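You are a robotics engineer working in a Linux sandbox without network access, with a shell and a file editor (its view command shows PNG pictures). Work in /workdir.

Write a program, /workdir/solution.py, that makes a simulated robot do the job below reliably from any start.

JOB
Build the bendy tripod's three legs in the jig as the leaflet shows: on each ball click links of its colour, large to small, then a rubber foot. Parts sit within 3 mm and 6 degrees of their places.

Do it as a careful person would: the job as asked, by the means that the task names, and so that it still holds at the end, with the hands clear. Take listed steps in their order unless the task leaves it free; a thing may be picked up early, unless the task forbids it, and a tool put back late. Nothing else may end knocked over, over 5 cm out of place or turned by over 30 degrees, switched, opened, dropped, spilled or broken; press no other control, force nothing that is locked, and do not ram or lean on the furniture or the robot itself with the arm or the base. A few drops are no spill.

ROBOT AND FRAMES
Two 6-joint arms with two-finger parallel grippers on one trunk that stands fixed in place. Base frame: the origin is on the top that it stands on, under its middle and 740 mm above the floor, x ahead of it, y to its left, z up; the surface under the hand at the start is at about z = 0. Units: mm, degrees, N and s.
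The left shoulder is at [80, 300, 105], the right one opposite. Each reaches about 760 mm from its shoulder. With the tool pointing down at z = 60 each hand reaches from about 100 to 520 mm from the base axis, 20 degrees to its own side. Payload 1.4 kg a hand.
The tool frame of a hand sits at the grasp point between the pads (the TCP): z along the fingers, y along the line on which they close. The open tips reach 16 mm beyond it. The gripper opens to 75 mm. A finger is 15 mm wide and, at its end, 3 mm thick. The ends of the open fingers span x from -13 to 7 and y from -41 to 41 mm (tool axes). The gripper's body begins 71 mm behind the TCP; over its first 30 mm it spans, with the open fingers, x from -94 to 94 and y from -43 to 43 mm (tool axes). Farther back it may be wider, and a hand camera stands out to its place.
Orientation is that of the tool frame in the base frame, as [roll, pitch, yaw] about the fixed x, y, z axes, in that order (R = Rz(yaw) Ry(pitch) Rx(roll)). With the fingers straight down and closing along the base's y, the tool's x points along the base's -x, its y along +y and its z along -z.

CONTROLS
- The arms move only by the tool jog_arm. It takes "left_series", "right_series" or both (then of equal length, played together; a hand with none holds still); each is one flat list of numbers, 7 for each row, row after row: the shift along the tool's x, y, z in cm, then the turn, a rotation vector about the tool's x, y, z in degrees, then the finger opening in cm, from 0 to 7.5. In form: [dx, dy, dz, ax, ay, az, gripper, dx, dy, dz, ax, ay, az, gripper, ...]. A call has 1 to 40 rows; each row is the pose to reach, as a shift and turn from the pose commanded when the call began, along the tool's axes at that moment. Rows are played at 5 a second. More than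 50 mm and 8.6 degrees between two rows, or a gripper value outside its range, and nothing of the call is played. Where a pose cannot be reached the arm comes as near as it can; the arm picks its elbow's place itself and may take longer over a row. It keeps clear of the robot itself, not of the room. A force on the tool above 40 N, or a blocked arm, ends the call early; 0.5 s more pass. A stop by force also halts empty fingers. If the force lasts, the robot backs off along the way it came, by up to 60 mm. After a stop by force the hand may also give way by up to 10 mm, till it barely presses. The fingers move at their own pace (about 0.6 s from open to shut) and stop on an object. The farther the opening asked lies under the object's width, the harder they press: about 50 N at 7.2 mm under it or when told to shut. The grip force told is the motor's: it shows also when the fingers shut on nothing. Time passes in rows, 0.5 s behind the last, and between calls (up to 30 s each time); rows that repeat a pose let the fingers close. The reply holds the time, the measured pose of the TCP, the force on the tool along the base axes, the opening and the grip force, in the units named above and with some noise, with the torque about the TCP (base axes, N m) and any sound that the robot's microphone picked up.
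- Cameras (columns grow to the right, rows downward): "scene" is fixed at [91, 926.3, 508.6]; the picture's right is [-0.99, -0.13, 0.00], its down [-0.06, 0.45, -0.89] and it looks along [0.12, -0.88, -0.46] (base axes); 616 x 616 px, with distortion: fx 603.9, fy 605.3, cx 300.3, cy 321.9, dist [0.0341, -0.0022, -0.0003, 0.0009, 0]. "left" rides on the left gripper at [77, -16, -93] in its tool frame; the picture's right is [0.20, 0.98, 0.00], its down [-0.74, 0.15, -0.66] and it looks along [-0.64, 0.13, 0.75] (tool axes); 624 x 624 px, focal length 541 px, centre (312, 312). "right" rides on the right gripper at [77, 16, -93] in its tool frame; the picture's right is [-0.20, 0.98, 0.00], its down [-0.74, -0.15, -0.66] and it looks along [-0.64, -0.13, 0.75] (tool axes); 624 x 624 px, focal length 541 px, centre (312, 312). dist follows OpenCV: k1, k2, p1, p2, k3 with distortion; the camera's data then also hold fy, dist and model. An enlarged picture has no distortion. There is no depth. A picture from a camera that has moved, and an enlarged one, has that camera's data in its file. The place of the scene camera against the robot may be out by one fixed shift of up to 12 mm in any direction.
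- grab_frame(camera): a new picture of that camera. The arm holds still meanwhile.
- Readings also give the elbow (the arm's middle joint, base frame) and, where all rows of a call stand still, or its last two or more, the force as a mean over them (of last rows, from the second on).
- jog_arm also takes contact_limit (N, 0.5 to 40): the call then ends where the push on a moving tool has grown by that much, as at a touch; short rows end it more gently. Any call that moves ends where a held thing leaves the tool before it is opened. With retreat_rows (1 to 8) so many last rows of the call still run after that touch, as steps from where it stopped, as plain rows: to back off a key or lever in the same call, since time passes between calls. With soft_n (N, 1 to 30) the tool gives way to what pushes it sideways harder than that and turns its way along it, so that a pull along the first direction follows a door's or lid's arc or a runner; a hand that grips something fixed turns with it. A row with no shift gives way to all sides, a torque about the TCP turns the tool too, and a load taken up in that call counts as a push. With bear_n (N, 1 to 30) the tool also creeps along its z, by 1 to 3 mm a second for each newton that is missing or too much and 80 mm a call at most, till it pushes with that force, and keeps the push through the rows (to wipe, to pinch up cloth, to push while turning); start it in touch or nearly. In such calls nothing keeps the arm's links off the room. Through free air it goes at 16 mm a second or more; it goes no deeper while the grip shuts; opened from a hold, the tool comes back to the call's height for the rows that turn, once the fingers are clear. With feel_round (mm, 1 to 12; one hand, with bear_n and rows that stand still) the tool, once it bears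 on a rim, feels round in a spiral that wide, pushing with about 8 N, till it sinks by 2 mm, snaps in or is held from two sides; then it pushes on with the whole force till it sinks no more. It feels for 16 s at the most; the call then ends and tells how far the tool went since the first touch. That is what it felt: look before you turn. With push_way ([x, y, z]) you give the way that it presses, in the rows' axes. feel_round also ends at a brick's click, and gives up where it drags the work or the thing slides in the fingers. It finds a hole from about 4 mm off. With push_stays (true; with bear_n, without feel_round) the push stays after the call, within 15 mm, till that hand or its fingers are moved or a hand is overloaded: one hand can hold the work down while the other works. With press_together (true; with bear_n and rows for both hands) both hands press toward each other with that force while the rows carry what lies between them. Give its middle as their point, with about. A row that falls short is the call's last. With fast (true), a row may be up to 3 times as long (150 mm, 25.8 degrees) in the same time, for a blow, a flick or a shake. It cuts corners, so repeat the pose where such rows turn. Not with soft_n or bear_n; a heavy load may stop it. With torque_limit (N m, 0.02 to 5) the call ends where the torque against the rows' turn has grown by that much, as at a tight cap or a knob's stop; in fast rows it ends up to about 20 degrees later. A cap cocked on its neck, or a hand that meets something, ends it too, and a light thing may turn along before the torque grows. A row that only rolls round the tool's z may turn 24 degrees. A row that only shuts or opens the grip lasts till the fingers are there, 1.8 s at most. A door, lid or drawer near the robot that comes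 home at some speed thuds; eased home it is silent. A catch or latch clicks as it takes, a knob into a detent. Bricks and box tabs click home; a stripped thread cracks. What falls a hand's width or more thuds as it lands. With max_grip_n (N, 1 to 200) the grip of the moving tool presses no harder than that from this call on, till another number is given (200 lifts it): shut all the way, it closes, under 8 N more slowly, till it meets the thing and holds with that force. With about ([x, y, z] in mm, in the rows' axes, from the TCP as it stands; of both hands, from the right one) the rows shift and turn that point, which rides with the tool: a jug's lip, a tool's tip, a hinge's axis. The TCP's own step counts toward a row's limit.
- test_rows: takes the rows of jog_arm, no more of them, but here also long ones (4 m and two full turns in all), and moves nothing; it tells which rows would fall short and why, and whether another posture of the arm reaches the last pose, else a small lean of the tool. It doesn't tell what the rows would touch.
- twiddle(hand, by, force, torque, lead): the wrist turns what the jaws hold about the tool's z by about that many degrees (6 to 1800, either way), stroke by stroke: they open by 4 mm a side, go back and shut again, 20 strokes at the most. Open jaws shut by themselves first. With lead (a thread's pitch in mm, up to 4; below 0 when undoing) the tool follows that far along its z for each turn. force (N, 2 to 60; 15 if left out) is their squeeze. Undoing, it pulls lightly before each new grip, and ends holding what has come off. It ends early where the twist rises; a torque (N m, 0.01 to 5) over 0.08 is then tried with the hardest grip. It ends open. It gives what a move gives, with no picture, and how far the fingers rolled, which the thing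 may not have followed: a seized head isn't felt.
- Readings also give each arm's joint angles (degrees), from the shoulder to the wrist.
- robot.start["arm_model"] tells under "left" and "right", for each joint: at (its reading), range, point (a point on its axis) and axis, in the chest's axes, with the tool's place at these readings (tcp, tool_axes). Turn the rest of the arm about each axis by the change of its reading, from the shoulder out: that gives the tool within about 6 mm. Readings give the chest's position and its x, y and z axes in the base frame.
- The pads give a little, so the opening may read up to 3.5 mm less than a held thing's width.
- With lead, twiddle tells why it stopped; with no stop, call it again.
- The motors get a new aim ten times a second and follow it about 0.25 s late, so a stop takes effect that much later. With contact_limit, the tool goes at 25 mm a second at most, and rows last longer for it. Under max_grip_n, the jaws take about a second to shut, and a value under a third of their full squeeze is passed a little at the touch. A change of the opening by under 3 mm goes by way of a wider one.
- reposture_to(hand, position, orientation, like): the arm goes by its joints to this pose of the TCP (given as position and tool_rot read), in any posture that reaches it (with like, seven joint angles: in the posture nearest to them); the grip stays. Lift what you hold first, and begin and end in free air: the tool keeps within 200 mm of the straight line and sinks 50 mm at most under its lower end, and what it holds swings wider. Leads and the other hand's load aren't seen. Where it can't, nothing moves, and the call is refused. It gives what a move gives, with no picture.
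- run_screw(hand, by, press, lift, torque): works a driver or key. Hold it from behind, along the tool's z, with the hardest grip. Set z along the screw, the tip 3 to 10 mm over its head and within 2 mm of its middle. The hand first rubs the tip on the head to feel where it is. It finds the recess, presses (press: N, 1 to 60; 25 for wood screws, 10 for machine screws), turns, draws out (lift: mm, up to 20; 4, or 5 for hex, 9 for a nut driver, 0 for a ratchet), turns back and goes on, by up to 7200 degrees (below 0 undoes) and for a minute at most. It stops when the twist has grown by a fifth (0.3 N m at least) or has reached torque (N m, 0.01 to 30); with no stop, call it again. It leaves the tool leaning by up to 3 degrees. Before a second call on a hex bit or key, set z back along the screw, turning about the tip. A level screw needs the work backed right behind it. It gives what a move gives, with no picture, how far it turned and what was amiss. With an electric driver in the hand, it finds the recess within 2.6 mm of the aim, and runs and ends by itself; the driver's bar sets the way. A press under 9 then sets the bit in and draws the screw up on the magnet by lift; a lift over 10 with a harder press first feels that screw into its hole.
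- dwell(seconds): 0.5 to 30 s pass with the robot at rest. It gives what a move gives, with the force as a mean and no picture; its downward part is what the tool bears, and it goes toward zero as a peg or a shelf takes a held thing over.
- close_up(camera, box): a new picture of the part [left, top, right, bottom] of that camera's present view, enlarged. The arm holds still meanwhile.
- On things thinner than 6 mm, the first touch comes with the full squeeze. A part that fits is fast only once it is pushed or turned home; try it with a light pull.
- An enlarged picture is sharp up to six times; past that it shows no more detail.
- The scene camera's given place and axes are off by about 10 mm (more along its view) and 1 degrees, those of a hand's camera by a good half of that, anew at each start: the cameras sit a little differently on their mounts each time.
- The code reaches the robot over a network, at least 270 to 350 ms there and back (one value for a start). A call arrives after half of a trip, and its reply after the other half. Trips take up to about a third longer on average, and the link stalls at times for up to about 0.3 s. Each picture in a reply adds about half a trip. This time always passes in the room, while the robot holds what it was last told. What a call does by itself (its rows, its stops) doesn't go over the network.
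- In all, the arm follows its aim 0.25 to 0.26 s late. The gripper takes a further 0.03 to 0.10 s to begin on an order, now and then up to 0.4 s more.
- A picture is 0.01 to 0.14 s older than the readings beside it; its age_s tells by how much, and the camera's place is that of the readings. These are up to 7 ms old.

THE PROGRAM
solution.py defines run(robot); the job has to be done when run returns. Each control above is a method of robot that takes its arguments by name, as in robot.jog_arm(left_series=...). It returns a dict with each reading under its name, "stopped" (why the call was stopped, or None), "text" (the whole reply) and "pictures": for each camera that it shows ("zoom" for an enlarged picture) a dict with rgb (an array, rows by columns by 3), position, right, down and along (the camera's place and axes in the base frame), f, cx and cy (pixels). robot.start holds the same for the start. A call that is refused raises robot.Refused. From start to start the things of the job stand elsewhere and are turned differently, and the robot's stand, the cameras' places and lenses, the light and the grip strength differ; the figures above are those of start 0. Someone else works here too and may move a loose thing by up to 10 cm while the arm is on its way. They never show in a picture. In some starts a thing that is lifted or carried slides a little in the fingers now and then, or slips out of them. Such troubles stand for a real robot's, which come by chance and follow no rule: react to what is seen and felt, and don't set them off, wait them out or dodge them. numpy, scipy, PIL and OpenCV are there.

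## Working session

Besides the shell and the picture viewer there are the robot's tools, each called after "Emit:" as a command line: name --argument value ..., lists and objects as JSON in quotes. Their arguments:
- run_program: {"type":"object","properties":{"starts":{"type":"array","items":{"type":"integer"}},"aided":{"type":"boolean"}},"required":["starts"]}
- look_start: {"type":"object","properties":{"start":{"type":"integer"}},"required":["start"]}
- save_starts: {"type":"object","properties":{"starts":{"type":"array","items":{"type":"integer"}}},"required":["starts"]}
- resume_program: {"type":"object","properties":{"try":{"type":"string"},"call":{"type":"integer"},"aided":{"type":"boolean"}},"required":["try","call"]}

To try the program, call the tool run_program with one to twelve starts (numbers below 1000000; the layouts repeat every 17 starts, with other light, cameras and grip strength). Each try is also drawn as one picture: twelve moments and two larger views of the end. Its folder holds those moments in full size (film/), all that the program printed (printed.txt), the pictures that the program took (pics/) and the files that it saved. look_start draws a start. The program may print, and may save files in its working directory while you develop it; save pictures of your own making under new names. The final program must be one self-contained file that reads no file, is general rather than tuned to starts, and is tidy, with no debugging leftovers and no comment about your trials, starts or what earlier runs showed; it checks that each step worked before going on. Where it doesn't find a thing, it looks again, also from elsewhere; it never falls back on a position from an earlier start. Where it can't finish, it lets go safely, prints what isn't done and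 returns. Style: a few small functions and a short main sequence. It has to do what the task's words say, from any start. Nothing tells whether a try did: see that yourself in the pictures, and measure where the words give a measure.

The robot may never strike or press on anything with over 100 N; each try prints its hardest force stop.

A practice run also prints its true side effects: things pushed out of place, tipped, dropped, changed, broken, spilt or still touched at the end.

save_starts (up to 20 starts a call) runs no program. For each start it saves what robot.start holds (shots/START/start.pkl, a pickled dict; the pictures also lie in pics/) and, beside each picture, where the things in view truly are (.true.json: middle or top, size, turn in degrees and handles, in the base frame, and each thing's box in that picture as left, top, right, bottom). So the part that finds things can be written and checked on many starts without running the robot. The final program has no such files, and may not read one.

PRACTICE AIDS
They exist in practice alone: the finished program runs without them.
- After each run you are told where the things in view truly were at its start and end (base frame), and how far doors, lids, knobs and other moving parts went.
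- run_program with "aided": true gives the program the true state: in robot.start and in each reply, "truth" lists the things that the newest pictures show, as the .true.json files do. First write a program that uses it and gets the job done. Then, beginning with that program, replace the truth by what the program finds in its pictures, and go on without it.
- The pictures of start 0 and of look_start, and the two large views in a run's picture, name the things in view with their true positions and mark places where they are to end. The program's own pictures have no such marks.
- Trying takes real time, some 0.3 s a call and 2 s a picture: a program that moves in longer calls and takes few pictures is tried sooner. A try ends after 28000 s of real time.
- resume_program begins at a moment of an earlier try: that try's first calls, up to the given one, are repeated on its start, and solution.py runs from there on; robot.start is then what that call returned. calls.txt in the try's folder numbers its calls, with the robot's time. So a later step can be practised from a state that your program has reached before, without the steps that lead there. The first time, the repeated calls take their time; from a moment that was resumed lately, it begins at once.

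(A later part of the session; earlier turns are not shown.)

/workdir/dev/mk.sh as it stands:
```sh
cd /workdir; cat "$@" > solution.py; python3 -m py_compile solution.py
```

```bash
cd /workdir && cat src/d_plan.py
```

```text
# ---------------------------------------------------------------- planning

Approach = namedtuple('Approach', 'cost tilt azimuth axes away')
TILTS = (-40, -32, -22, -12, 0, 12, 17, 22, 27, 32, 38, 45)
BEST_TILT = 22                              # lean of the fingers that reaches both the table and the legs well
PICK_SLACK, RELEASE_SLACK = 18, 11          # how much wider than a part the fingers open
GRIP = np.array([-1., 0., 11.])             # where a part's waist sits between the fingers
HOVER = 32                                  # height over its seat at which a part is lined up
DRAW = 65                                   # how far a part that lies hemmed in is drawn over the table
SELF_RIGHTING = 24                          # a part let go with less lean than this falls onto its base


def hand_spheres(arm, opening, held):
    """The hand, and what it holds, as rows of x, y, z and radius in the tool's frame."""
    fingers = [(x, sign * (opening / 2 + y), z, 0) for z, back, thick in FINGER for sign in (-1, 1)
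               for y, count in ((0, 2), (thick, 2 + int((6 - back) / 12))) for x in np.linspace(back, 6, count)]
    body = [(x, y, -83, 14) for x in np.linspace(-82, -5, 5) for y in (-29, -10, 10, 29)]
    motor = [(-44, 0, z, 31) for z in (-110, -140, -170, -195)]
    camera = np.linspace((89, -18 * arm.sign, -105, 19), (-15, 0, -128, 6), 7)
    load = [(*(held.base + h * held.axis), WIDTH[held.kind] / 2) for h in (12, 30)] if held else []
    return np.array([*fingers, *body, *motor, *camera, *load], float)


def link_spheres(q, joints):
    """Centres of spheres of radius 42 that enclose the arm's links, from the shoulder out."""
    shoulder, elbow, wrist, cross = joints
    motor = cross + 50 * unit(np.cross(cross - wrist, heading(q[..., 0] + 90)))
    return np.moveaxis([*np.linspace(shoulder, elbow, 7), *np.linspace(elbow, wrist, 7), cross, motor], 0, -2)


def from_feet(points):
    """How far points are from the space that the robot keeps free round the feet of its arms."""
    x, y, z = np.moveaxis(points, -1, 0)
    return beyond(abs(x - FOOT[0]), abs(abs(y) - FOOT[1]) - 71, z - 47) - 34


def own_clearance(arm, q, opening):
    """How much farther than the robot insists on the hand stays from its upper arm and from both arms' feet."""
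    tcp, axes, (shoulder, elbow, _, _) = forward(arm.foot, arm.reading_at(q))
    spheres = np.array([(82, -19 * arm.sign, -113, 13), (-48, 0, -139, 54)]
                       + [(x, sign * (opening / 2 + y), z, radius) for sign in (-1, 1)
                          for x, y, z, radius in ((-44, 7, -44, 23), (0, 28, -55, 9), (-11, 2, -3, 18))])
    hand = tcp[:, None] + spheres[:, :3] @ axes.transpose(0, 2, 1)
    upper_arm = np.linalg.norm(hand - np.linspace(shoulder, elbow, 14)[:, :, None], axis=3)
    return np.min([upper_arm[0] - 53, upper_arm.min(0) - 46, from_feet(hand)], 0) - spheres[:, 3]


def clearance(bench, arm, q, opening, held=None, spare=None, floor=-99):
    """For rows of joint angles, how near the arm comes to the things, to the other, parked arm and to itself."""
    tcp, axes, joints = forward(arm.base, q)
    spheres = hand_spheres(arm, opening, held)
    hand, radius = tcp[:, None] + spheres[:, :3] @ axes.transpose(0, 2, 1), spheres[:, 3]
    links, height = link_spheres(q, joints), hand[..., 2] - radius
    other = bench.other(arm)
    other_tcp, _, other_joints = forward(other.base, other.parked)
    others = np.vstack([link_spheres(other.parked, other_joints), np.linspace(other_tcp, other_joints[3], 4),
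                        other.foot + np.outer((20, 70), UP)])
    gaps = [bench.distance(hand, spare) - radius, bench.distance(links) - 42, height - floor,
            height[:, spheres[:, 2] < -40], own_clearance(arm, q, opening) + 1,
            np.linalg.norm(np.hstack([hand[:, ::4], links])[:, :, None] - others, axis=3).min(2) - 85]
    return np.hstack(gaps).min(1)


def around(point, axes):
    """The TCP for fingers round a point."""
    return point - axes @ GRIP


def approach(bench, arm, point, tilt, opening, azimuths=None):
    """The best azimuth and way out for fingers round a waist at this point; its cost is infinite if there is none."""
    best, raised = Approach(np.inf, tilt, None, None, None), point[2] > 50
    straight = azimuth_of(point - arm.base)
    azimuths = straight + np.arange(-105, 106, 7.5) if azimuths is None else azimuths
    axes = leaning(azimuths, tilt)
    for rank, away in enumerate((-68 * axes[:, :, 2], 30 * UP - 44 * heading(azimuths))[:1 + raised]):
        stops = around(point, axes)[:, None] + np.stack([0 * away, away / 4, away / 2, away,
                                                         0 * away + (HOVER if raised else 20) * UP], 1)
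        q = inverse(arm.base, stops, axes[:, None])
        leeway = arm.leeway(q).min(1)
        usable = np.flatnonzero(leeway > 0)
        if len(usable):
            room = clearance(bench, arm, q[usable].reshape(-1, 6), opening, spare=point).reshape(-1, 5).min(1)
            lens = stops[usable, 4] + axes[usable] @ arm.given_mount[0]
            sight = bench.distance(np.linspace(lens, point - 6 * UP, 16)[:-2], point).min(0)
            cost = (np.where(room < 3, np.inf, (np.maximum(15 - room, 0) / 4) ** 2) + np.maximum(12 - sight, 0) / 4
                    + np.maximum(4 - leeway[usable], 0) / 2
                    + (wrapped(azimuths[usable] - straight) / 50) ** 2 + rank / 2)
            if cost.min() < best.cost:
                i = usable[cost.argmin()]
                best = Approach(cost.min(), tilt, azimuths[i], axes[i], away[i])
    return best


def taking(bench, arm, piece, tilt):
    """The approach for taking a part. One on its side is taken along its axis, if need be a little askew."""
    opening = WIDTH[piece.kind] + PICK_SLACK
    if not on_its_side(piece):
        return approach(bench, arm, waist(piece), tilt, opening)
    straight, askew = (approach(bench, arm, waist(piece), tilt, opening, azimuth_of(piece.axis) + np.array(turns))
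                       for turns in ((0, 180), (-18, 18, 162, 198)))
    return min(straight, askew._replace(cost=askew.cost + 4), key=lambda plan: plan.cost)


def leaving(bench, arm, piece, tilt, azimuths=None):
    """The approach for letting go of a piece where it is to stay."""
    return approach(bench, arm, waist(piece), tilt, WIDTH[piece.kind] + RELEASE_SLACK, azimuths)


def grip_tilt(held):
    """The tool's tilt at which a held piece stands upright."""
    return np.degrees(np.arctan2(-held.axis[0], -held.axis[2]))


def grasped(piece, axes):
    """The piece in the frame of a tool that has taken it with these axes."""
    axis = unit(piece.axis @ axes * (1, 0, 1))
    return piece._replace(base=GRIP - WAIST * axis, axis=axis)


def release_tilt(held):
    """The tool's tilt for putting a held piece down: so that it stands if that can be done, else so that it lies."""
    tilt = grip_tilt(held)
    nearest = np.clip(tilt, TILTS[0], TILTS[-1])
    return nearest if abs(tilt - nearest) < SELF_RIGHTING else np.clip(tilt - 95 * np.sign(tilt), TILTS[0], TILTS[-1])


def ways_to_take(bench, marks, arms, tilts=TILTS):
    """The cost of taking each marked part with each arm and tilt; a moderate lean is best, for one that stands."""
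    costs = {}
    for way in itertools.product(marks, arms, tilts):
        mark, arm, tilt = way
        plan = taking(bench, arm, mark.piece, tilt)
        if plan.cost < np.inf:
            held = grasped(mark.piece, plan.axes)
            awkward = (abs(tilt - BEST_TILT) / 12 if upright(mark.piece)
                       else abs(grip_tilt(held) - release_tilt(held)) / 5)
            costs[way] = plan.cost + awkward + 8 * bench.failed_at(mark.piece).count((arm, tilt))
    return costs


def ways_to_mount(bench, seat):
    """The cost of bringing a part to its seat with each arm and tilt, even if the grip turns out a little askew."""
    return {(arm, tilt): max(leaving(bench, arm, seat, tilt + askew).cost for askew in (-2, 2))
            for arm in bench.arms for tilt in TILTS}


def pinches(piece):
    """Ways to pinch a lying part, by its ends or by its ball: height on its axis, opening and the azimuths that fit."""
    yield LENGTH[piece.kind] / 2 - 2, LENGTH[piece.kind] + 16, None
    if piece.kind in BALL:
        yield BALL[piece.kind][1], WIDTH[piece.kind] + 9, azimuth_of(piece.axis) + np.array([-20, 0, 20, 160, 180, 200])


def ways_out(bench, piece):
    """The shifts by which a lying part can be drawn over the table, each with the cost of taking it from there."""
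    for shift in DRAW * heading(azimuth_of(piece.axis) + np.arange(0, 360, 30)):
        stops = piece.base + (LENGTH[piece.kind] / 2 - 2) * piece.axis + np.outer((.25, .5, .75, 1), shift)
        room = np.minimum(bench.distance(stops), from_feet(stops))
        drawn = piece._replace(base=piece.base + shift)
        if room.min() > WIDTH[piece.kind] / 2 + 4 and bench.plausible(drawn):
            yield shift, min([30, *ways_to_take(bench, [Mark(drawn, [])], bench.arms).values()]) - room[-1] / 5


def way_to_draw(bench, mark):
    """Arm, approach, height and opening for pinching a lying part, and the shift that frees it best; or None."""
    piece, rest = mark.piece, bench.with_only([other for other in bench.loose() if other is not mark])
    shifts, options = list(ways_out(rest, piece)), []
    for (height, opening, azimuths), arm, tilt in itertools.product(pinches(piece), bench.arms, TILTS):
        point = piece.base + height * piece.axis
        plan = approach(rest, arm, point, tilt, opening, azimuths)
        for shift, onward in shifts if plan.cost < np.inf else ():
            cost = max(approach(rest, arm, point + share * shift, tilt, opening, np.array([plan.azimuth])).cost
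                       for share in (.25, .5, .75, 1))
            cost += plan.cost + onward + 8 * bench.failed_at(piece).count((arm, tilt))
            options += [(cost, len(options), arm, plan, height, opening, shift)] if cost < np.inf else []
    return min(options)[2:] if options else None


def in_the_way(bench, wanted):
    """The loose parts round a wanted one, if it could be taken without them."""
    if not ways_to_take(bench.with_only([wanted]), [wanted], bench.arms):
        return []
    return [mark for mark in bench.loose() if np.linalg.norm(mark.piece.base - wanted.piece.base) < 130]


def put_on_table(held, spot, azimuth):
    """A held piece as it comes to rest when let go over a spot."""
    lean = grip_tilt(held) - release_tilt(held)
    return resting(held, spot, UP) if abs(lean) < SELF_RIGHTING else lying(held, spot, azimuth + 180 * (lean < 0))


def free_spot(bench, arm, taker, next_tilt):
    """A roomy place for the held piece, and the approach to it, so that the taker can go on with the next tilt.

    A piece that cannot be stood up yet is laid so that it can at the next go.
    """
    held, tilt = arm.held, release_tilt(arm.held)
    stands = abs(grip_tilt(held) - tilt) < SELF_RIGHTING
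    taker, next_tilt = (taker, next_tilt) if stands else (arm, TILTS[-1])
    bare = cv2.distanceTransform((bench.ground > 0).astype(np.uint8), cv2.DIST_L2, 5) * CELL
    spots = MAP_POINTS[::6, ::6][bare[::6, ::6] > 35]
    spots = spots[bench.distance(spots) > 45]
    merit = np.minimum(bench.distance(spots), 90) - .03 * np.linalg.norm(spots - arm.pose[0], axis=1)
    merit -= sum(100 * (np.linalg.norm(spots - place, axis=1) < 60) for place, _, _ in bench.failures)
    for each, lean in ((arm, tilt), (taker, next_tilt)):
        merit -= .4 * np.maximum(abs(np.linalg.norm(spots - each.base, axis=1) - 275 - 2.2 * lean) - 60, 0)
    options = []
    for rank, spot in enumerate(spots[np.argsort(-merit)[:80]]):
        if options and min(options)[0] < rank / 4:
            break
        for azimuths in [None] if stands else azimuth_of(spot - arm.base) + np.array([[-95], [-60], [0], [60], [95]]):
            plan = leaving(bench, arm, put_on_table(held, spot, 0), tilt, azimuths)
            if plan.cost < np.inf:
                onward = ways_to_take(bench, [Mark(put_on_table(held, spot, plan.azimuth), [])], [taker], [next_tilt])
                options.append((plan.cost + min(onward.values(), default=40) + rank / 10, len(options), spot, plan))
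    if not options:
        raise Setback(f'there is no free place for the {name(held)}')
    return min(options)[2:]


def waypoints(arm, goal):
    """Joint angles for a grid of places over the table that the arm reaches, and for some round both ends of a way."""
    grid = itertools.product(range(-100, 101, 20), (150, 220, 300, 380), (110, 175, 240))
    azimuth, radius, height = np.array(list(grid), float).T
    q = [inverse(arm.base, arm.base + radius[:, None] * heading(azimuth) + height[:, None] * UP, leaning(azimuth, 25))]
    for tcp, axes in zip(*forward(arm.base, np.array([arm.q, goal]))[:2]):
        q.append(inverse(arm.base, tcp + list(itertools.product((-60, 0, 60), (-60, 0, 60), (15, 80))), axes))
    q = np.vstack(q)
    return q[arm.leeway(q) > 0]


def route(bench, arm, goal):
    """Joint angles to pass through on the way to the goal, well clear of everything."""
    def room(q):
        return clearance(bench, arm, q, max(arm.width, arm.opening), arm.held, floor=42)

    nodes = waypoints(arm, goal)
    nodes = np.vstack([arm.q, goal, nodes[room(nodes) > 25]])
    tcps = forward(arm.base, nodes)[0]
    length = np.linalg.norm(tcps - tcps[:, None], axis=2) + np.linalg.norm(nodes - nodes[:, None], axis=2) + 60
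    cost, known, least = length.copy(), set(), min(4, room(nodes[:2]).min() - 1)
    while True:
        previous = dijkstra(cost, indices=0, return_predecessors=True)[1]
        if previous[1] < 0:
            raise Setback(f'the {arm.side} arm finds no free way')
        path = [1]
        while path[0] != 0:
            path.insert(0, previous[path[0]])
        unknown = set(zip(path, path[1:])) - known
        if not unknown:
            return nodes[path[1:]]
        for a, b in unknown:
            gaps = room(np.linspace(nodes[a], nodes[b], int(length[a, b] / 18)))
            cost[a, b] *= np.inf if gaps.min() < least else 1 + .04 * np.mean(np.maximum(25 - gaps, 0) ** 2)
        known |= unknown
```

```bash
cd /workdir && cat src/e_steps.py
```

```text
# ---------------------------------------------------------------- the steps

GOES = 12  # the most goes that one piece is given
# Postures of the left arm in which its camera looks down from high up: opening, base joint angles, other joints.
SWEEPS = ((0., (50, 10, -30, -70), (-37, 93, 79, -16, -108)),
          (75., (-46, -11, 29, 69, 104), (-36, 95, 81, -43, -105)),
          (75., (95, 50, 5, -40), (-40, 110, 80, -35, -105)))


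def sweep(arm, between):
    """Views of the table from above, taken by a parked arm; between puts them that far between the usual ones."""
    views = []
    for opening, swings, posture in SWEEPS:
        arm.opening = opening
        for swing in np.interp(np.arange(len(swings)) + between % 1, range(len(swings)), swings):
            arm.swing_to(arm.mirrored((swing, *posture)))
            views.append(arm.look())
    arm.swing_to(arm.mirrored((45, *SWEEPS[1][2])))
    arm.swing_to(arm.parked)
    return views


def survey(bench):
    """Raises both arms and looks the table over; from other places again if the head does not show."""
    for arm in bench.arms:
        arm.slide_to(arm.foot + 180 * heading(arm.q[0]) + 225 * UP, leaning(arm.q[0], 22), pace=1)
        arm.swing_to(arm.parked)
    views = []
    for between in (0, .5):
        views += [view for arm in bench.arms for view in sweep(arm, between)]
        if bench.take_stock(views):
            return
    raise Setback("the tripod's head was not found")


def park(bench, arm):
    if abs(arm.q - arm.parked).max() > 8:
        for q in route(bench, arm, arm.parked):
            arm.swing_to(q)


def travel(bench, arm, tcp, axes):
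    """Brings the tool to a pose in free air, with the other arm parked."""
    park(bench, bench.other(arm))
    for q in route(bench, arm, arm.joints_for(tcp, axes)):
        arm.swing_to(q)
    if np.linalg.norm(arm.pose[0] - tcp) > 5:
        arm.slide_to(tcp, axes)


def search(bench, piece):
    """Looks over the table again, from other places than before, for a part that is not where it was."""
    bench.searches[piece[:2]] += 1
    arms = sorted(bench.arms, key=lambda arm: -abs(arm.q - arm.parked).max())
    for arm in arms:
        park(bench, arm)
    for arm in arms:
        for view in sweep(arm, .37 * bench.searches.total()):
            bench.see_parts(view)
        if bench.accounted_for(*piece[:2], trust=.7):
            return


def measure_part(bench, view, mark, near, search):
    """The marked part, fitted anew near a known pose."""
    view = bench.hide_before(view, near, [other.piece for other in bench.loose() if other is not mark])
    (piece,), (support,), (shown,) = fit(view, [near], freedom(near, search, search / 2), search)
    if shown < .3 or support < .6 or filled(view, shaded(piece)) < .4:
        mark.there = False
        raise Setback(f'the {name(near)} has gone from its place')
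    return piece


def measure_held(arm, view):
    """Brings the pose of the held part up to date; it is taken to have turned only if that fits clearly better."""
    hand, before = view.from_tool(), shaded(arm.held)
    (held,), (support,), _ = fit(hand, [before], (2, 1, 2, 1, .4, 1), search=3, play=1.5)
    if support < .85:
        guesses = [carried(before, GRIP - turn @ GRIP - sunk * before.axis, turn) for sunk in (0, 12)
                   for turn in turned(np.outer((0, -10, 10, -22, 22, -35, 35), (0, 1, 0)))]
        slid = max((fit(hand, [guess], (5, 1, 5, 1, 4, 1), search=8) for guess in guesses),
                   key=lambda found: found.support)
        if slid.support[0] > support + .1:
            held = slid.pieces[0]
    arm.held = held._replace(colour=arm.held.colour)


def measure_legs(bench, view, shift, search):
    """Fits all that is built as one body, which last seemed to stand off its place by shift.

    Returns the piece, its support and its shown share by leg and kind.
    """
    legs = [piece._replace(base=piece.base + shift) for piece in bench.legs()]
    found = fit(view, legs, (search, search, search / 2, .5, .5, 1), search)
    if np.dot(found.support, found.shown) < .55 * max(sum(found.shown), .6):
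        raise Setback('the legs do not show as they should')
    keys = [(leg, piece.kind) for leg in STUD_TURN for piece in bench.leg(leg)]
    return dict(zip(keys, zip(*found)))


def withdraw(bench, arm, tcp, axes):
    """Takes the hand back from the table; if it is empty, looks where the parts are now."""
    arm.slide_to(tcp + 5 * UP, axes)
    if not arm.held:
        bench.see_parts(arm.look())


def close_in(bench, mark, arm, plan, height, opening):
    """Brings the fingers round a part at a height on its axis, by two looks; returns the part and the tool's pose."""
    axes, arm.opening = plan.axes, opening
    tcp = around(mark.piece.base + height * mark.piece.axis, axes)
    bench.failures.append((waist(mark.piece), arm, plan.tilt))
    travel(bench, arm, tcp + plan.away, axes)
    view = arm.look()
    if bench.see_parts(view):
        bench.failures.pop()
        raise Setback('a part has been moved')
    bench.calibrate()
    piece = mark.as_shown_in(view.aim())
    try:
        for share, search, within in ((.3, 10, 2.5), (0, 4, 1.5)):
            piece = measure_part(bench, view if share else arm.look(), mark, piece, search)
            if on_its_side(piece) and height == WAIST:
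                axes = turned((azimuth_of(piece.axis) - azimuth_of(mark.piece.axis)) * UP) @ plan.axes
            tcp = around(piece.base + height * piece.axis, axes)
            if share and np.linalg.norm(arm.pose[0] - tcp - plan.away) > 5:
                arm.slide_to(tcp + plan.away, axes)
            arm.slide_to(tcp + share * plan.away, axes, within)
    except Setback:
        withdraw(bench, arm, tcp + plan.away, axes)
        raise
    return piece, tcp, axes


def pick(bench, mark, arm, tilt):
    """Takes a part by its waist and lifts it."""
    plan, opening = taking(bench, arm, mark.piece, tilt), WIDTH[mark.piece.kind] + PICK_SLACK
    piece, tcp, axes = close_in(bench, mark, arm, plan, WAIST, opening)
    here, now = arm.pose
    try:
        arm.set_fingers(0)
        mark.there = False
        if abs(arm.width - WIDTH[piece.kind]) > 2:
            bench.marks.append(Mark(mark.piece, [], trust=0.))
            arm.set_fingers(opening)
            raise Setback(f'the fingers did not close on the {name(piece)}')
        arm.held = piece._replace(base=(piece.base - here) @ now * (1, 0, 1), axis=unit(piece.axis @ now * (1, 0, 1)))
        arm.slide_to(tcp + 12 * UP, axes)
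        bench.failures.pop()
        bench.searches[piece[:2]] = 0
    finally:
        withdraw(bench, arm, tcp + plan.away, axes)
    measure_held(arm, arm.look())


def draw_out(bench, mark, arm, plan, height, opening, shift):
    """Pinches a part that lies hemmed in, gently and whichever way the fingers fit, and draws it into the open."""
    _, tcp, axes = close_in(bench, mark, arm, plan, height, opening)
    try:
        arm.set_fingers(0, max_grip_n=10)
        mark.there = False
        arm.slide_to(tcp + shift + 2 * UP, axes, pace=.25)
    finally:
        arm.set_fingers(opening, max_grip_n=200)
        withdraw(bench, arm, arm.pose[0] + plan.away, axes)


def press(arm, tcp, limit):
    """Lowers the tool over tcp till a snap, or till the command leads the tool by limit; then eases off."""
    start, sent, lead = arm.pose[0], np.zeros(3), np.zeros(3)
    while not arm.heard('snap') and lead[2] > -limit and arm.pose[0][2] > tcp[2] - 8:
        step = np.r_[(tcp - arm.pose[0])[:2] * (.7 if lead[2] > -4 else .3), -3]
        arm.nudge(step)
        sent += step
        lead = sent - (arm.pose[0] - start)
    arm.nudge(max(-lead[2] - 2, 0) * UP)


def let_go(arm, away):
    tcp, axes = arm.pose
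    width, arm.held = WIDTH[arm.held.kind], None
    arm.set_fingers(width + RELEASE_SLACK)
    arm.slide_to(tcp + away, axes)


def set_down(bench, arm, taker, next_tilt):
    """Leaves the held part on the table, upright if the grip allows."""
    spot, plan = free_spot(bench, arm, taker, next_tilt)
    bench.failures.append((spot, arm, plan.tilt))
    travel(bench, arm, around(spot + 20 * UP, plan.axes) + plan.away, plan.axes)
    measure_held(arm, arm.look())
    hanging = carried(arm.held, np.zeros(3), plan.axes)
    tcp = spot - waist(hanging) * (1, 1, 0) - lowest(hanging) * UP
    arm.slide_to(tcp + 20 * UP, plan.axes)
    arm.slide_to(tcp + 7 * UP, plan.axes, 2)
    arm.sounds.clear()
    press(arm, tcp, 6)
    bench.failures.pop()
    bench.marks.append(Mark(put_on_table(arm.held, spot, plan.azimuth), [], trust=0.))
    let_go(arm, plan.away)


def holding(held, base, azimuth, axis=UP):
    """The tool pose, turned to the azimuth, that brings a held piece's base to a place and its axis nearly upright."""
    axes = leaning(azimuth, grip_tilt(held))
    axes = turned(np.degrees(np.cross(axes @ held.axis, axis))) @ axes
    return base - axes @ held.base, axes


def measure_joint(bench, arm, leg, shift, search):
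    """Measures the held part and the top piece of a leg in one picture; returns the latter."""
    view = arm.look()
    measure_held(arm, view)
    view = view.hide([carried(arm.held, *arm.pose)])
    found = measure_legs(bench, view, shift, search)
    below = found[leg, bench.leg(leg)[-1].kind][0]
    view = view.hide(in_front(view, below, [piece for piece, _, _ in found.values()]))
    (below,), (support,), (shown,) = fit(view, [below], (.7, .7, .3, .4, .4, .4), play=1.5)
    if support < .45 and shown > .3:
        raise Setback(f'the ball for the {name(arm.held)} does not show')
    return below


def click_on(bench, arm, leg):
    """Lines the held part up with the ball on top of a leg, presses it on and lets go."""
    seat, top, shift = bench.seat(leg, arm.held.kind), bench.leg(leg)[-1], np.zeros(3)
    plan = leaving(bench, arm, seat, grip_tilt(arm.held))
    if plan.cost == np.inf:
        raise Setback(f'the {arm.side} arm cannot bring the {name(seat)} to its ball')
    tcp, axes = holding(arm.held, seat.base, plan.azimuth)
    travel(bench, arm, tcp + HOVER * UP, axes)
    arm.sounds.clear()
    rise = SEAT[seat.kind] - SEAT[top.kind]
    try:
        for search, gap in ((12, 12), (3, 2.5)):
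            below = measure_joint(bench, arm, leg, shift, search)
            shift = middle(below) - middle(top)
            tcp, axes = holding(arm.held, below.base + rise * below.axis, plan.azimuth, below.axis)
            arm.slide_to(tcp + (sum(BALL[top.kind]) - rise + gap) * UP, axes, 1.5)
        press(arm, tcp, 36)
    finally:
        if arm.held and arm.heard('snap'):
            bench.built[leg] += 1
            let_go(arm, plan.away)
        else:
            arm.slide_to(tcp + HOVER * UP, axes)
    if arm.held:
        raise Setback(f'the {name(seat)} did not snap on')
    check_legs(bench, arm.look(), shift)


def check_legs(bench, view, shift):
    """Makes sure that the top piece of each leg is there, and lets the sight of the head refine the calibration."""
    found = measure_legs(bench, view, shift, 6)
    for mark in bench.studs:
        mark.sightings.append(sighting(view, found[mark.piece.colour, 'stud'][0]))
    bench.calibrate()
    for leg in STUD_TURN:
        piece, support, shown = found[leg, bench.leg(leg)[-1].kind]
        if bench.built[leg] and shown > .5 and support < .3:
            bench.built[leg] -= 1
            raise Setback(f'the {name(piece)} is not on its leg')


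def add_piece(bench, leg):
    """One go at the next piece of a leg: mounts it, or moves it or what stands in its way to a better place."""
    seat = bench.seat(leg, KINDS[bench.built[leg]])
    puts = ways_to_mount(bench, seat)
    best_put = min(puts, key=lambda way: puts[way] + abs(way[1] - BEST_TILT) / 12)
    for arm in bench.arms:
        if arm.held:
            set_down(bench, arm, *best_put)
    while not bench.accounted_for(*seat[:2]) and bench.searches[seat[:2]] < 4:
        search(bench, seat)
    wanted = bench.likeliest(*seat[:2])
    if not wanted:
        raise DeadEnd(f'the {name(seat)} was not found')
    takes = ways_to_take(bench, wanted, bench.arms)
    direct = {way: cost + puts[way[1:]] for way, cost in takes.items() if upright(way[0].piece)}
    if direct and min(direct.values()) < min(takes.values()) + puts[best_put] + 9:
        mark, arm, tilt = min(direct, key=direct.get)
        pick(bench, mark, arm, tilt)
        click_on(bench, arm, leg)
        return
    takes = takes or ways_to_take(bench, in_the_way(bench, wanted[0]), bench.arms)
    hemmed_in = on_its_side(wanted[0].piece) and (not takes or len(bench.failed_at(wanted[0].piece)) > 2)
    if hemmed_in and (way := way_to_draw(bench, wanted[0])):
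        draw_out(bench, wanted[0], *way)
        return
    if not takes or puts[best_put] == np.inf:
        raise DeadEnd(f'the {name(seat)} is out of reach')
    mark, arm, tilt = min(takes, key=takes.get)
    pick(bench, mark, arm, tilt)
    set_down(bench, arm, *best_put)


def build(bench):
    """Builds level by level, as the leaflet does, and the legs farthest from the arms first."""
    order = sorted(STUD_TURN, key=lambda leg: -min(np.linalg.norm(bench.seat(leg, 'stud').base - arm.base)
                                                   for arm in bench.arms))
    goes, dead_ends = Counter(), set()
    while todo := [leg for leg in order if bench.built[leg] < len(KINDS) and goes[leg, bench.built[leg]] < GOES
                   and (leg, *bench.built.values()) not in dead_ends]:
        if sum(arm.stops for arm in bench.arms) > 2:
            raise Setback('the arms keep running into something')
        leg = min(todo, key=bench.built.get)
        goes[leg, bench.built[leg]] += 1
        if isinstance(attempt(add_piece, bench, leg), DeadEnd):
            dead_ends.add((leg, *bench.built.values()))


def attempt(step, *arguments):
    """Runs a step; returns the setback that it met, if any."""
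    try:
        step(*arguments)
    except Setback as setback:
        print(f'Setback: {setback}.')
        return setback


def run(robot):
    bench = Bench(robot)
    if attempt(survey, bench) is None:
        attempt(build, bench)
        for arm in bench.arms:
            for _ in range(4):
                if arm.held:
                    attempt(set_down, bench, arm, arm, BEST_TILT)
            attempt(park, bench, arm)
    missing = [f'{kind} of the {leg} leg' for leg, count in bench.built.items() for kind in KINDS[count:]]
    print('Not done: ' + ', '.join(missing) + '.' if missing else 'All three legs are built.')
```

```bash
cd /workdir && sh dev/mk.sh src/[a-z]_*.py && awk 'length>120' solution.py | wc -l && wc -l solution.py && grep -n "truth\|open(\|pickle" solution.py; (python3 -m pyflakes solution.py 2>&1 | head); cp solution.py keep/cand3.py
```

```text
0
1544 solution.py
python3.13: No module named pyflakes
```

Emit:
run_program --starts '[118,119,120,121,122,123,124,125,126]' --aided false

```text
start 118: the program ran to its end; ended at 598 s after 411 calls; force stops 0; side effects: none; picture: runs/054_start118/film.png
truly, at the start (base frame, mm): large orange link middle [195.0, 411.0, 27.0], turned -149.0 degrees; medium orange link middle [200.0, -108.0, 25.0], turned -8.0 degrees; small orange link middle [235.0, 240.0, 22.0], turned 169.0 degrees; rubber foot middle [367.0, -112.0, 15.0], turned -123.0 degrees; large teal link middle [376.0, -17.0, 27.0], turned 40.0 degrees; medium teal link middle [524.0, 333.0, 25.0], turned 75.0 degrees; small teal link middle [442.0, -203.0, 22.0], turned 163.0 degrees; rubber foot middle [338.0, 185.0, 15.0], turned -148.0 degrees; large white link middle [420.0, 128.0, 27.0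], turned -113.0 degrees; medium white link middle [189.0, 19.0, 25.0], turned 172.0 degrees; small white link middle [391.0, 257.0, 22.0], turned 162.0 degrees; rubber foot middle [489.0, 246.0, 15.0], turned -175.0 degrees; bendy tripod head middle [279.0, 80.0, 46.0], turned -90.0 degrees; leaflet middle [583.0, -7.0, 133.0], turned -87.0 degrees
truly, at the end (base frame, mm): large orange link middle [310.0, 79.0, 95.0], turned 101.0 degrees; medium orange link middle [310.0, 79.0, 135.0], turned 21.0 degrees; small orange link middle [310.0, 79.0, 170.0], turned 125.0 degrees; rubber foot middle [263.0, 53.0, 197.0], turned -94.0 degrees; large teal link middle [263.0, 107.0, 95.0], turned -3.0 degrees; medium teal link middle [263.0, 107.0, 135.0], turned 13.0 degrees; small teal link middle [263.0, 107.0, 170.0], turned -147.0 degrees; rubber foot middle [310.0, 79.0, 197.0], turned -167.0 degrees; large white link middle [263.0, 53.0, 95.0], turned -118.0 degrees; medium white link middle [263.0, 53.0, 135.0], turned -174.0 degrees; small white link middle [263.0, 53.0, 170.0], turned 119.0 degrees; rubber foot middle [263.0, 107.0, 197.0], turned 171.0 degrees; bendy tripod head middle [279.0, 80.0, 46.0], turned -90.0 degrees
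All three legs are built.

start 119: the program ran to its end; ended at 738 s after 496 calls; force stops 0; side effects: none; picture: runs/054_start119/film.png
truly, at the start (base frame, mm): large orange link middle [141.0, 243.0, 27.0], turned -85.0 degrees; small orange link middle [395.0, 198.0, 22.0], turned -169.0 degrees; rubber foot middle [345.0, 2.0, 15.0], turned -6.0 degrees; large teal link middle [336.0, 95.0, 27.0], turned -75.0 degrees; medium teal link middle [343.0, 305.0, 25.0], turned -42.0 degrees; small teal link middle [134.0, -193.0, 22.0], turned -175.0 degrees; rubber foot middle [315.0, 417.0, 15.0], turned 89.0 degrees; large white link middle [424.0, 461.0, 27.0], turned -99.0 degrees; medium white link middle [165.0, 89.0, 25.0], turned -67.0 degrees; small white link middle [308.0, -199.0, 22.0], turned 28.0 degrees; rubber foot middle [170.0, 319.0, 15.0], turned -134.0 degrees; bendy tripod head middle [279.0, 180.0, 46.0], turned -90.0 degrees; leaflet middle [581.0, 99.0, 133.0], turned -93.0 degrees
truly, at the end (base frame, mm): large orange link middle [311.0, 179.0, 95.0], turned 66.0 degrees; medium orange link middle [311.0, 179.0, 135.0], turned 177.0 degrees; small orange link middle [311.0, 179.0, 170.0], turned -140.0 degrees; rubber foot middle [264.0, 153.0, 197.0], turned 12.0 degrees; large teal link middle [264.0, 206.0, 95.0], turned -91.0 degrees; medium teal link middle [264.0, 206.0, 135.0], turned -97.0 degrees; small teal link middle [264.0, 206.0, 170.0], turned -81.0 degrees; rubber foot middle [311.0, 179.0, 197.0], turned 40.0 degrees; large white link middle [264.0, 153.0, 95.0], turned -113.0 degrees; medium white link middle [264.0, 153.0, 135.0], turned -2.0 degrees; small white link middle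 [264.0, 153.0, 170.0], turned 55.0 degrees; rubber foot middle [264.0, 206.0, 197.0], turned 156.0 degrees; bendy tripod head middle [280.0, 179.0, 46.0], turned -90.0 degrees; dive filter middle [322.0, -745.0, 35.0], turned -90.0 degrees; anti-fog insert middle [360.0, -745.0, 26.0], turned -90.0 degrees; filter block middle [344.0, -745.0, 9.0], turned -90.0 degrees
Setback: the rubber foot slipped out.
All three legs are built.

start 120: the program ran to its end; ended at 631 s after 429 calls; force stops 0; side effects: none; picture: runs/054_start120/film.png
truly, at the start (base frame, mm): large orange link middle [320.0, 295.0, 27.0], turned -158.0 degrees; medium orange link middle [341.0, -268.0, 25.0], turned -100.0 degrees; small orange link middle [175.0, -81.0, 22.0], turned -15.0 degrees; rubber foot middle [340.0, -177.0, 15.0], turned -78.0 degrees; large teal link middle [174.0, -389.0, 27.0], turned -66.0 degrees; medium teal link middle [250.0, 79.0, 25.0], turned -116.0 degrees; small teal link middle [183.0, -200.0, 22.0], turned -129.0 degrees; medium white link middle [386.0, 42.0, 25.0], turned 163.0 degrees; small white link middle [276.0, -160.0, 22.0], turned -116.0 degrees; rubber foot middle [279.0, 154.0, 15.0], turned 170.0 degrees; leaflet middle [557.0, -29.0, 133.0], turned -88.0 degrees; bendy tripod head middle [279.0, -20.0, 46.0], turned -90.0 degrees
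truly, at the end (base frame, mm): large orange link middle [310.0, -20.0, 95.0], turned 151.0 degrees; large teal link middle [263.0, 7.0, 95.0], turned 108.0 degrees; medium teal link middle [263.0, 7.0, 135.0], turned -99.0 degrees; rubber foot middle [264.0, -47.0, 197.0], turned 72.0 degrees; large white link middle [264.0, -47.0, 95.0], turned -68.0 degrees; medium white link middle [264.0, -47.0, 135.0], turned 127.0 degrees; bendy tripod head middle [279.0, -20.0, 46.0], turned -90.0 degrees
All three legs are built.

start 121: the program ran to its end; ended at 588 s after 407 calls; force stops 0; side effects: none; picture: runs/054_start121/film.png
truly, at the start (base frame, mm): large orange link middle [255.0, 236.0, 27.0], turned -52.0 degrees; medium orange link middle [364.0, 209.0, 25.0], turned 38.0 degrees; small orange link middle [231.0, -102.0, 22.0], turned 132.0 degrees; rubber foot middle [328.0, -275.0, 15.0], turned 67.0 degrees; large teal link middle [379.0, -54.0, 27.0], turned 44.0 degrees; medium teal link middle [244.0, 367.0, 25.0], turned 151.0 degrees; small teal link middle [170.0, -377.0, 22.0], turned -39.0 degrees; rubber foot middle [238.0, 112.0, 15.0], turned -20.0 degrees; large white link middle [174.0, 47.0, 27.0], turned -170.0 degrees; medium white link middle [334.0, -190.0, 25.0], turned -148.0 degrees; small white link middle [408.0, -301.0, 22.0], turned -105.0 degrees; leaflet middle [554.0, 102.0, 133.0], turned -84.0 degrees; bendy tripod head middle [279.0, -20.0, 46.0], turned -90.0 degrees
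truly, at the end (base frame, mm): large orange link middle [311.0, -19.0, 95.0], turned -101.0 degrees; medium orange link middle [311.0, -19.0, 135.0], turned 3.0 degrees; small orange link middle [311.0, -19.0, 170.0], turned 108.0 degrees; rubber foot middle [311.0, -19.0, 197.0], turned 110.0 degrees; large teal link middle [264.0, 7.0, 95.0], turned 105.0 degrees; medium teal link middle [264.0, 7.0, 135.0], turned 64.0 degrees; small teal link middle [264.0, 7.0, 170.0], turned -27.0 degrees; rubber foot middle [264.0, 7.0, 197.0], turned -36.0 degrees; large white link middle [264.0, -46.0, 95.0], turned 177.0 degrees; medium white link middle [264.0, -46.0, 135.0], turned -112.0 degrees; small white link middle [264.0, -46.0, 170.0], turned -51.0 degrees; rubber foot middle [264.0, -46.0, 197.0], turned -11.0 degrees; bendy tripod head middle [280.0, -20.0, 46.0], turned -90.0 degrees
All three legs are built.

start 122: the program ran to its end; ended at 688 s after 459 calls; force stops 0; side effects: none; picture: runs/054_start122/film.png
truly, at the start (base frame, mm): large orange link middle [247.0, 439.0, 27.0], turned -174.0 degrees; medium orange link middle [220.0, -46.0, 25.0], turned -68.0 degrees; small orange link middle [245.0, 242.0, 22.0], turned 49.0 degrees; rubber foot middle [453.0, -78.0, 15.0], turned 58.0 degrees; medium teal link middle [113.0, 446.0, 25.0], turned 164.0 degrees; small teal link middle [313.0, 26.0, 22.0], turned 98.0 degrees; rubber foot middle [147.0, 396.0, 15.0], turned 23.0 degrees; large white link middle [351.0, 208.0, 27.0], turned -73.0 degrees; medium white link middle [123.0, 20.0, 25.0], turned -2.0 degrees; small white link middle [347.0, 80.0, 22.0], turned -66.0 degrees; rubber foot middle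 [176.0, 286.0, 15.0], turned -51.0 degrees; leaflet middle [538.0, 216.0, 133.0], turned -85.0 degrees; bendy tripod head middle [229.0, 130.0, 46.0], turned -90.0 degrees
truly, at the end (base frame, mm): large orange link middle [261.0, 130.0, 95.0], turned 113.0 degrees; medium orange link middle [261.0, 130.0, 135.0], turned -42.0 degrees; small orange link middle [261.0, 130.0, 170.0], turned 12.0 degrees; rubber foot middle [261.0, 130.0, 197.0], turned 62.0 degrees; large teal link middle [214.0, 157.0, 95.0], turned 49.0 degrees; medium teal link middle [214.0, 157.0, 135.0], turned -30.0 degrees; small teal link middle [214.0, 157.0, 170.0], turned 73.0 degrees; rubber foot middle [214.0, 103.0, 197.0], turned -122.0 degrees; large white link middle [214.0, 103.0, 95.0], turned -61.0 degrees; medium white link middle [214.0, 103.0, 135.0], turned -26.0 degrees; small white link middle [214.0, 103.0, 170.0], turned -41.0 degrees; rubber foot middle [214.0, 157.0, 197.0], turned -116.0 degrees; bendy tripod head middle [230.0, 130.0, 46.0], turned -90.0 degrees; leaflet middle [538.0, 216.0, 133.0], turned -85.0 degrees; dive filter middle [272.0, -795.0, 35.0], turned -90.0 degrees; anti-fog insert middle [310.0, -795.0, 26.0], turned -90.0 degrees
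All three legs are built.

start 123: the program ran to its end; ended at 617 s after 445 calls; force stops 0; side effects: none; picture: runs/054_start123/film.png
truly, at the start (base frame, mm): large orange link middle [117.0, 157.0, 27.0], turned -179.0 degrees; medium orange link middle [283.0, -313.0, 25.0], turned -69.0 degrees; small orange link middle [415.0, 186.0, 22.0], turned -169.0 degrees; rubber foot middle [213.0, -83.0, 15.0], turned -81.0 degrees; large teal link middle [412.0, -197.0, 27.0], turned 10.0 degrees; medium teal link middle [320.0, 415.0, 25.0], turned 39.0 degrees; small teal link middle [451.0, 23.0, 22.0], turned 46.0 degrees; rubber foot middle [317.0, 477.0, 15.0], turned 29.0 degrees; large white link middle [366.0, 36.0, 27.0], turned 30.0 degrees; medium white link middle [420.0, -44.0, 25.0], turned -108.0 degrees; small white link middle [229.0, -273.0, 22.0], turned 67.0 degrees; rubber foot middle [134.0, 287.0, 15.0], turned -69.0 degrees; leaflet middle [591.0, 178.0, 133.0], turned -88.0 degrees; bendy tripod head middle [279.0, 80.0, 46.0], turned -90.0 degrees
truly, at the end (base frame, mm): large orange link middle [310.0, 79.0, 95.0], turned 124.0 degrees; medium orange link middle [310.0, 79.0, 135.0], turned -2.0 degrees; small orange link middle [310.0, 79.0, 170.0], turned 168.0 degrees; rubber foot middle [310.0, 79.0, 197.0], turned -54.0 degrees; large teal link middle [264.0, 106.0, 95.0], turned 22.0 degrees; medium teal link middle [264.0, 106.0, 135.0], turned -35.0 degrees; small teal link middle [264.0, 106.0, 170.0], turned 70.0 degrees; rubber foot middle [264.0, 53.0, 197.0], turned -55.0 degrees; large white link middle [264.0, 53.0, 95.0], turned -77.0 degrees; medium white link middle [264.0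, 53.0, 135.0], turned -90.0 degrees; small white link middle [264.0, 53.0, 170.0], turned 147.0 degrees; rubber foot middle [264.0, 106.0, 197.0], turned 136.0 degrees; bendy tripod head middle [279.0, 79.0, 46.0], turned -90.0 degrees
All three legs are built.

start 124: the program ran to its end; ended at 645 s after 433 calls; force stops 0; side effects: none; picture: runs/054_start124/film.png
truly, at the start (base frame, mm): large orange link middle [145.0, 217.0, 27.0], turned -102.0 degrees; medium orange link middle [280.0, 168.0, 25.0], turned 34.0 degrees; small orange link middle [355.0, -188.0, 22.0], turned -88.0 degrees; rubber foot middle [205.0, -436.0, 15.0], turned 170.0 degrees; large teal link middle [380.0, -50.0, 27.0], turned -105.0 degrees; medium teal link middle [151.0, -83.0, 25.0], turned -97.0 degrees; small teal link middle [419.0, -172.0, 22.0], turned -76.0 degrees; large white link middle [211.0, 353.0, 27.0], turned 35.0 degrees; medium white link middle [248.0, -330.0, 25.0], turned -165.0 degrees; small white link middle [332.0, -391.0, 22.0], turned 92.0 degrees; rubber foot middle [428.0, 270.0, 15.0], turned 104.0 degrees; bendy tripod head middle [279.0, -20.0, 46.0], turned -90.0 degrees; leaflet middle [591.0, -27.0, 133.0], turned -85.0 degrees
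truly, at the end (base frame, mm): large orange link middle [311.0, -20.0, 95.0], turned -171.0 degrees; medium orange link middle [311.0, -20.0, 135.0], turned 13.0 degrees; small orange link middle [311.0, -20.0, 170.0], turned -61.0 degrees; large teal link middle [264.0, 7.0, 95.0], turned -151.0 degrees; medium teal link middle [264.0, 7.0, 135.0], turned -75.0 degrees; small teal link middle [264.0, 7.0, 170.0], turned -41.0 degrees; rubber foot middle [311.0, -20.0, 197.0], turned -104.0 degrees; large white link middle [264.0, -47.0, 95.0], turned -138.0 degrees; medium white link middle [264.0, -47.0, 135.0], turned -77.0 degrees; small white link middle [264.0, -47.0, 170.0], turned 159.0 degrees; rubber foot middle [264.0, 7.0, 197.0], turned 52.0 degrees; bendy tripod head middle [280.0, -20.0, 46.0], turned -90.0 degrees
All three legs are built.

start 125: the program ran to its end; ended at 707 s after 468 calls; force stops 0; side effects: none; picture: runs/054_start125/film.png
truly, at the start (base frame, mm): large orange link middle [324.0, 281.0, 27.0], turned -57.0 degrees; medium orange link middle [436.0, 46.0, 25.0], turned -86.0 degrees; small orange link middle [221.0, -59.0, 22.0], turned -54.0 degrees; rubber foot middle [467.0, -275.0, 15.0], turned 35.0 degrees; large teal link middle [305.0, -331.0, 27.0], turned -134.0 degrees; medium teal link middle [340.0, -66.0, 25.0], turned 95.0 degrees; small teal link middle [395.0, 102.0, 22.0], turned 122.0 degrees; rubber foot middle [327.0, 165.0, 15.0], turned 55.0 degrees; large white link middle [118.0, -11.0, 27.0], turned 54.0 degrees; medium white link middle [228.0, -143.0, 25.0], turned 110.0 degrees; small white link middle [196.0, 128.0, 22.0], turned 43.0 degrees; rubber foot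 middle [157.0, 197.0, 15.0], turned 2.0 degrees; leaflet middle [571.0, 105.0, 133.0], turned -92.0 degrees; bendy tripod head middle [279.0, 30.0, 46.0], turned -90.0 degrees
truly, at the end (base frame, mm): large orange link middle [310.0, 30.0, 95.0], turned -99.0 degrees; medium orange link middle [310.0, 30.0, 135.0], turned -99.0 degrees; small orange link middle [310.0, 30.0, 170.0], turned -57.0 degrees; rubber foot middle [264.0, 3.0, 197.0], turned 88.0 degrees; large teal link middle [264.0, 56.0, 95.0], turned -5.0 degrees; medium teal link middle [264.0, 56.0, 135.0], turned 79.0 degrees; small teal link middle [264.0, 56.0, 170.0], turned 104.0 degrees; rubber foot middle [310.0, 30.0, 197.0], turned 35.0 degrees; large white link middle [264.0, 3.0, 95.0], turned 23.0 degrees; medium white link middle [264.0, 3.0, 135.0], turned 122.0 degrees; small white link middle [264.0, 3.0, 170.0], turned 19.0 degrees; rubber foot middle [264.0, 56.0, 197.0], turned -32.0 degrees; bendy tripod head middle [279.0, 30.0, 46.0], turned -90.0 degrees
All three legs are built.

start 126: the program ran to its end; ended at 617 s after 434 calls; force stops 0; side effects: none; picture: runs/054_start126/film.png
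truly, at the start (base frame, mm): large orange link middle [375.0, 278.0, 27.0], turned -132.0 degrees; small orange link middle [354.0, 83.0, 22.0], turned -119.0 degrees; rubber foot middle [268.0, -166.0, 15.0], turned 64.0 degrees; large teal link middle [461.0, -201.0, 27.0], turned 105.0 degrees; medium teal link middle [219.0, 207.0, 25.0], turned 57.0 degrees; small teal link middle [364.0, -19.0, 22.0], turned -65.0 degrees; rubber foot middle [163.0, 188.0, 15.0], turned -89.0 degrees; medium white link middle [459.0, -335.0, 25.0], turned -20.0 degrees; small white link middle [356.0, -202.0, 22.0], turned 173.0 degrees; rubber foot middle [242.0, 86.0, 15.0], turned 19.0 degrees; leaflet middle [572.0, 80.0, 133.0], turned -89.0 degrees; bendy tripod head middle [279.0, -20.0, 46.0], turned -90.0 degrees
truly, at the end (base frame, mm): large orange link middle [310.0, -20.0, 95.0], turned -180.0 degrees; medium orange link middle [310.0, -20.0, 135.0], turned -168.0 degrees; small orange link middle [310.0, -20.0, 170.0], turned -93.0 degrees; rubber foot middle [310.0, -20.0, 197.0], turned 87.0 degrees; large teal link middle [264.0, 7.0, 95.0], turned 90.0 degrees; medium teal link middle [264.0, 7.0, 135.0], turned 9.0 degrees; small teal link middle [264.0, 7.0, 170.0], turned 25.0 degrees; rubber foot middle [264.0, -47.0, 197.0], turned -85.0 degrees; large white link middle [264.0, -47.0, 95.0], turned 22.0 degrees; medium white link middle [264.0, -47.0, 135.0], turned 46.0 degrees; small white link middle [264.0, -47.0, 170.0], turned -154.0 degrees; rubber foot middle [264.0, 7.0, 197.0], turned 14.0 degrees; bendy tripod head middle [279.0, -20.0, 46.0], turned -90.0 degrees
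All three legs are built.
```

```bash
cd /workdir && cat dev/last.py; export OMP_NUM_THREADS=1; python3 dev/last.py runs/054_start120 runs/054_start124; ls runs/054_start120 runs/054_start120/film
```

```text
import sys,glob,cv2,numpy as np
ims=[]
for run in sys.argv[1:]:
    f=sorted(glob.glob(run+'/pics/*.png'),key=lambda f:int(f.split('/')[-1].split('_')[0]))[-1]
    im=((cv2.imread(f)/255)**.75*255).astype(np.uint8); im=cv2.resize(im,(400,400),interpolation=cv2.INTER_AREA)
    cv2.putText(im,run.split('_')[-1],(5,20),0,.6,(0,255,255),2); ims.append(im)
n=min(len(ims),4)
while len(ims)%n: ims.append(ims[0]*0)
cv2.imwrite('pics/a.png',np.vstack([np.hstack(ims[i:i+n]) for i in range(0,len(ims),n)]))
runs/054_start120:
calls.txt
film
film.png
pics
printed.txt
solution.py

runs/054_start120/film:
00_0s.png
01_24s.png
02_59s.png
03_80s.png
04_122s.png
05_153s.png
06_205s.png
07_255s.png
08_317s.png
09_395s.png
10_518s.png
11_631s.png
```

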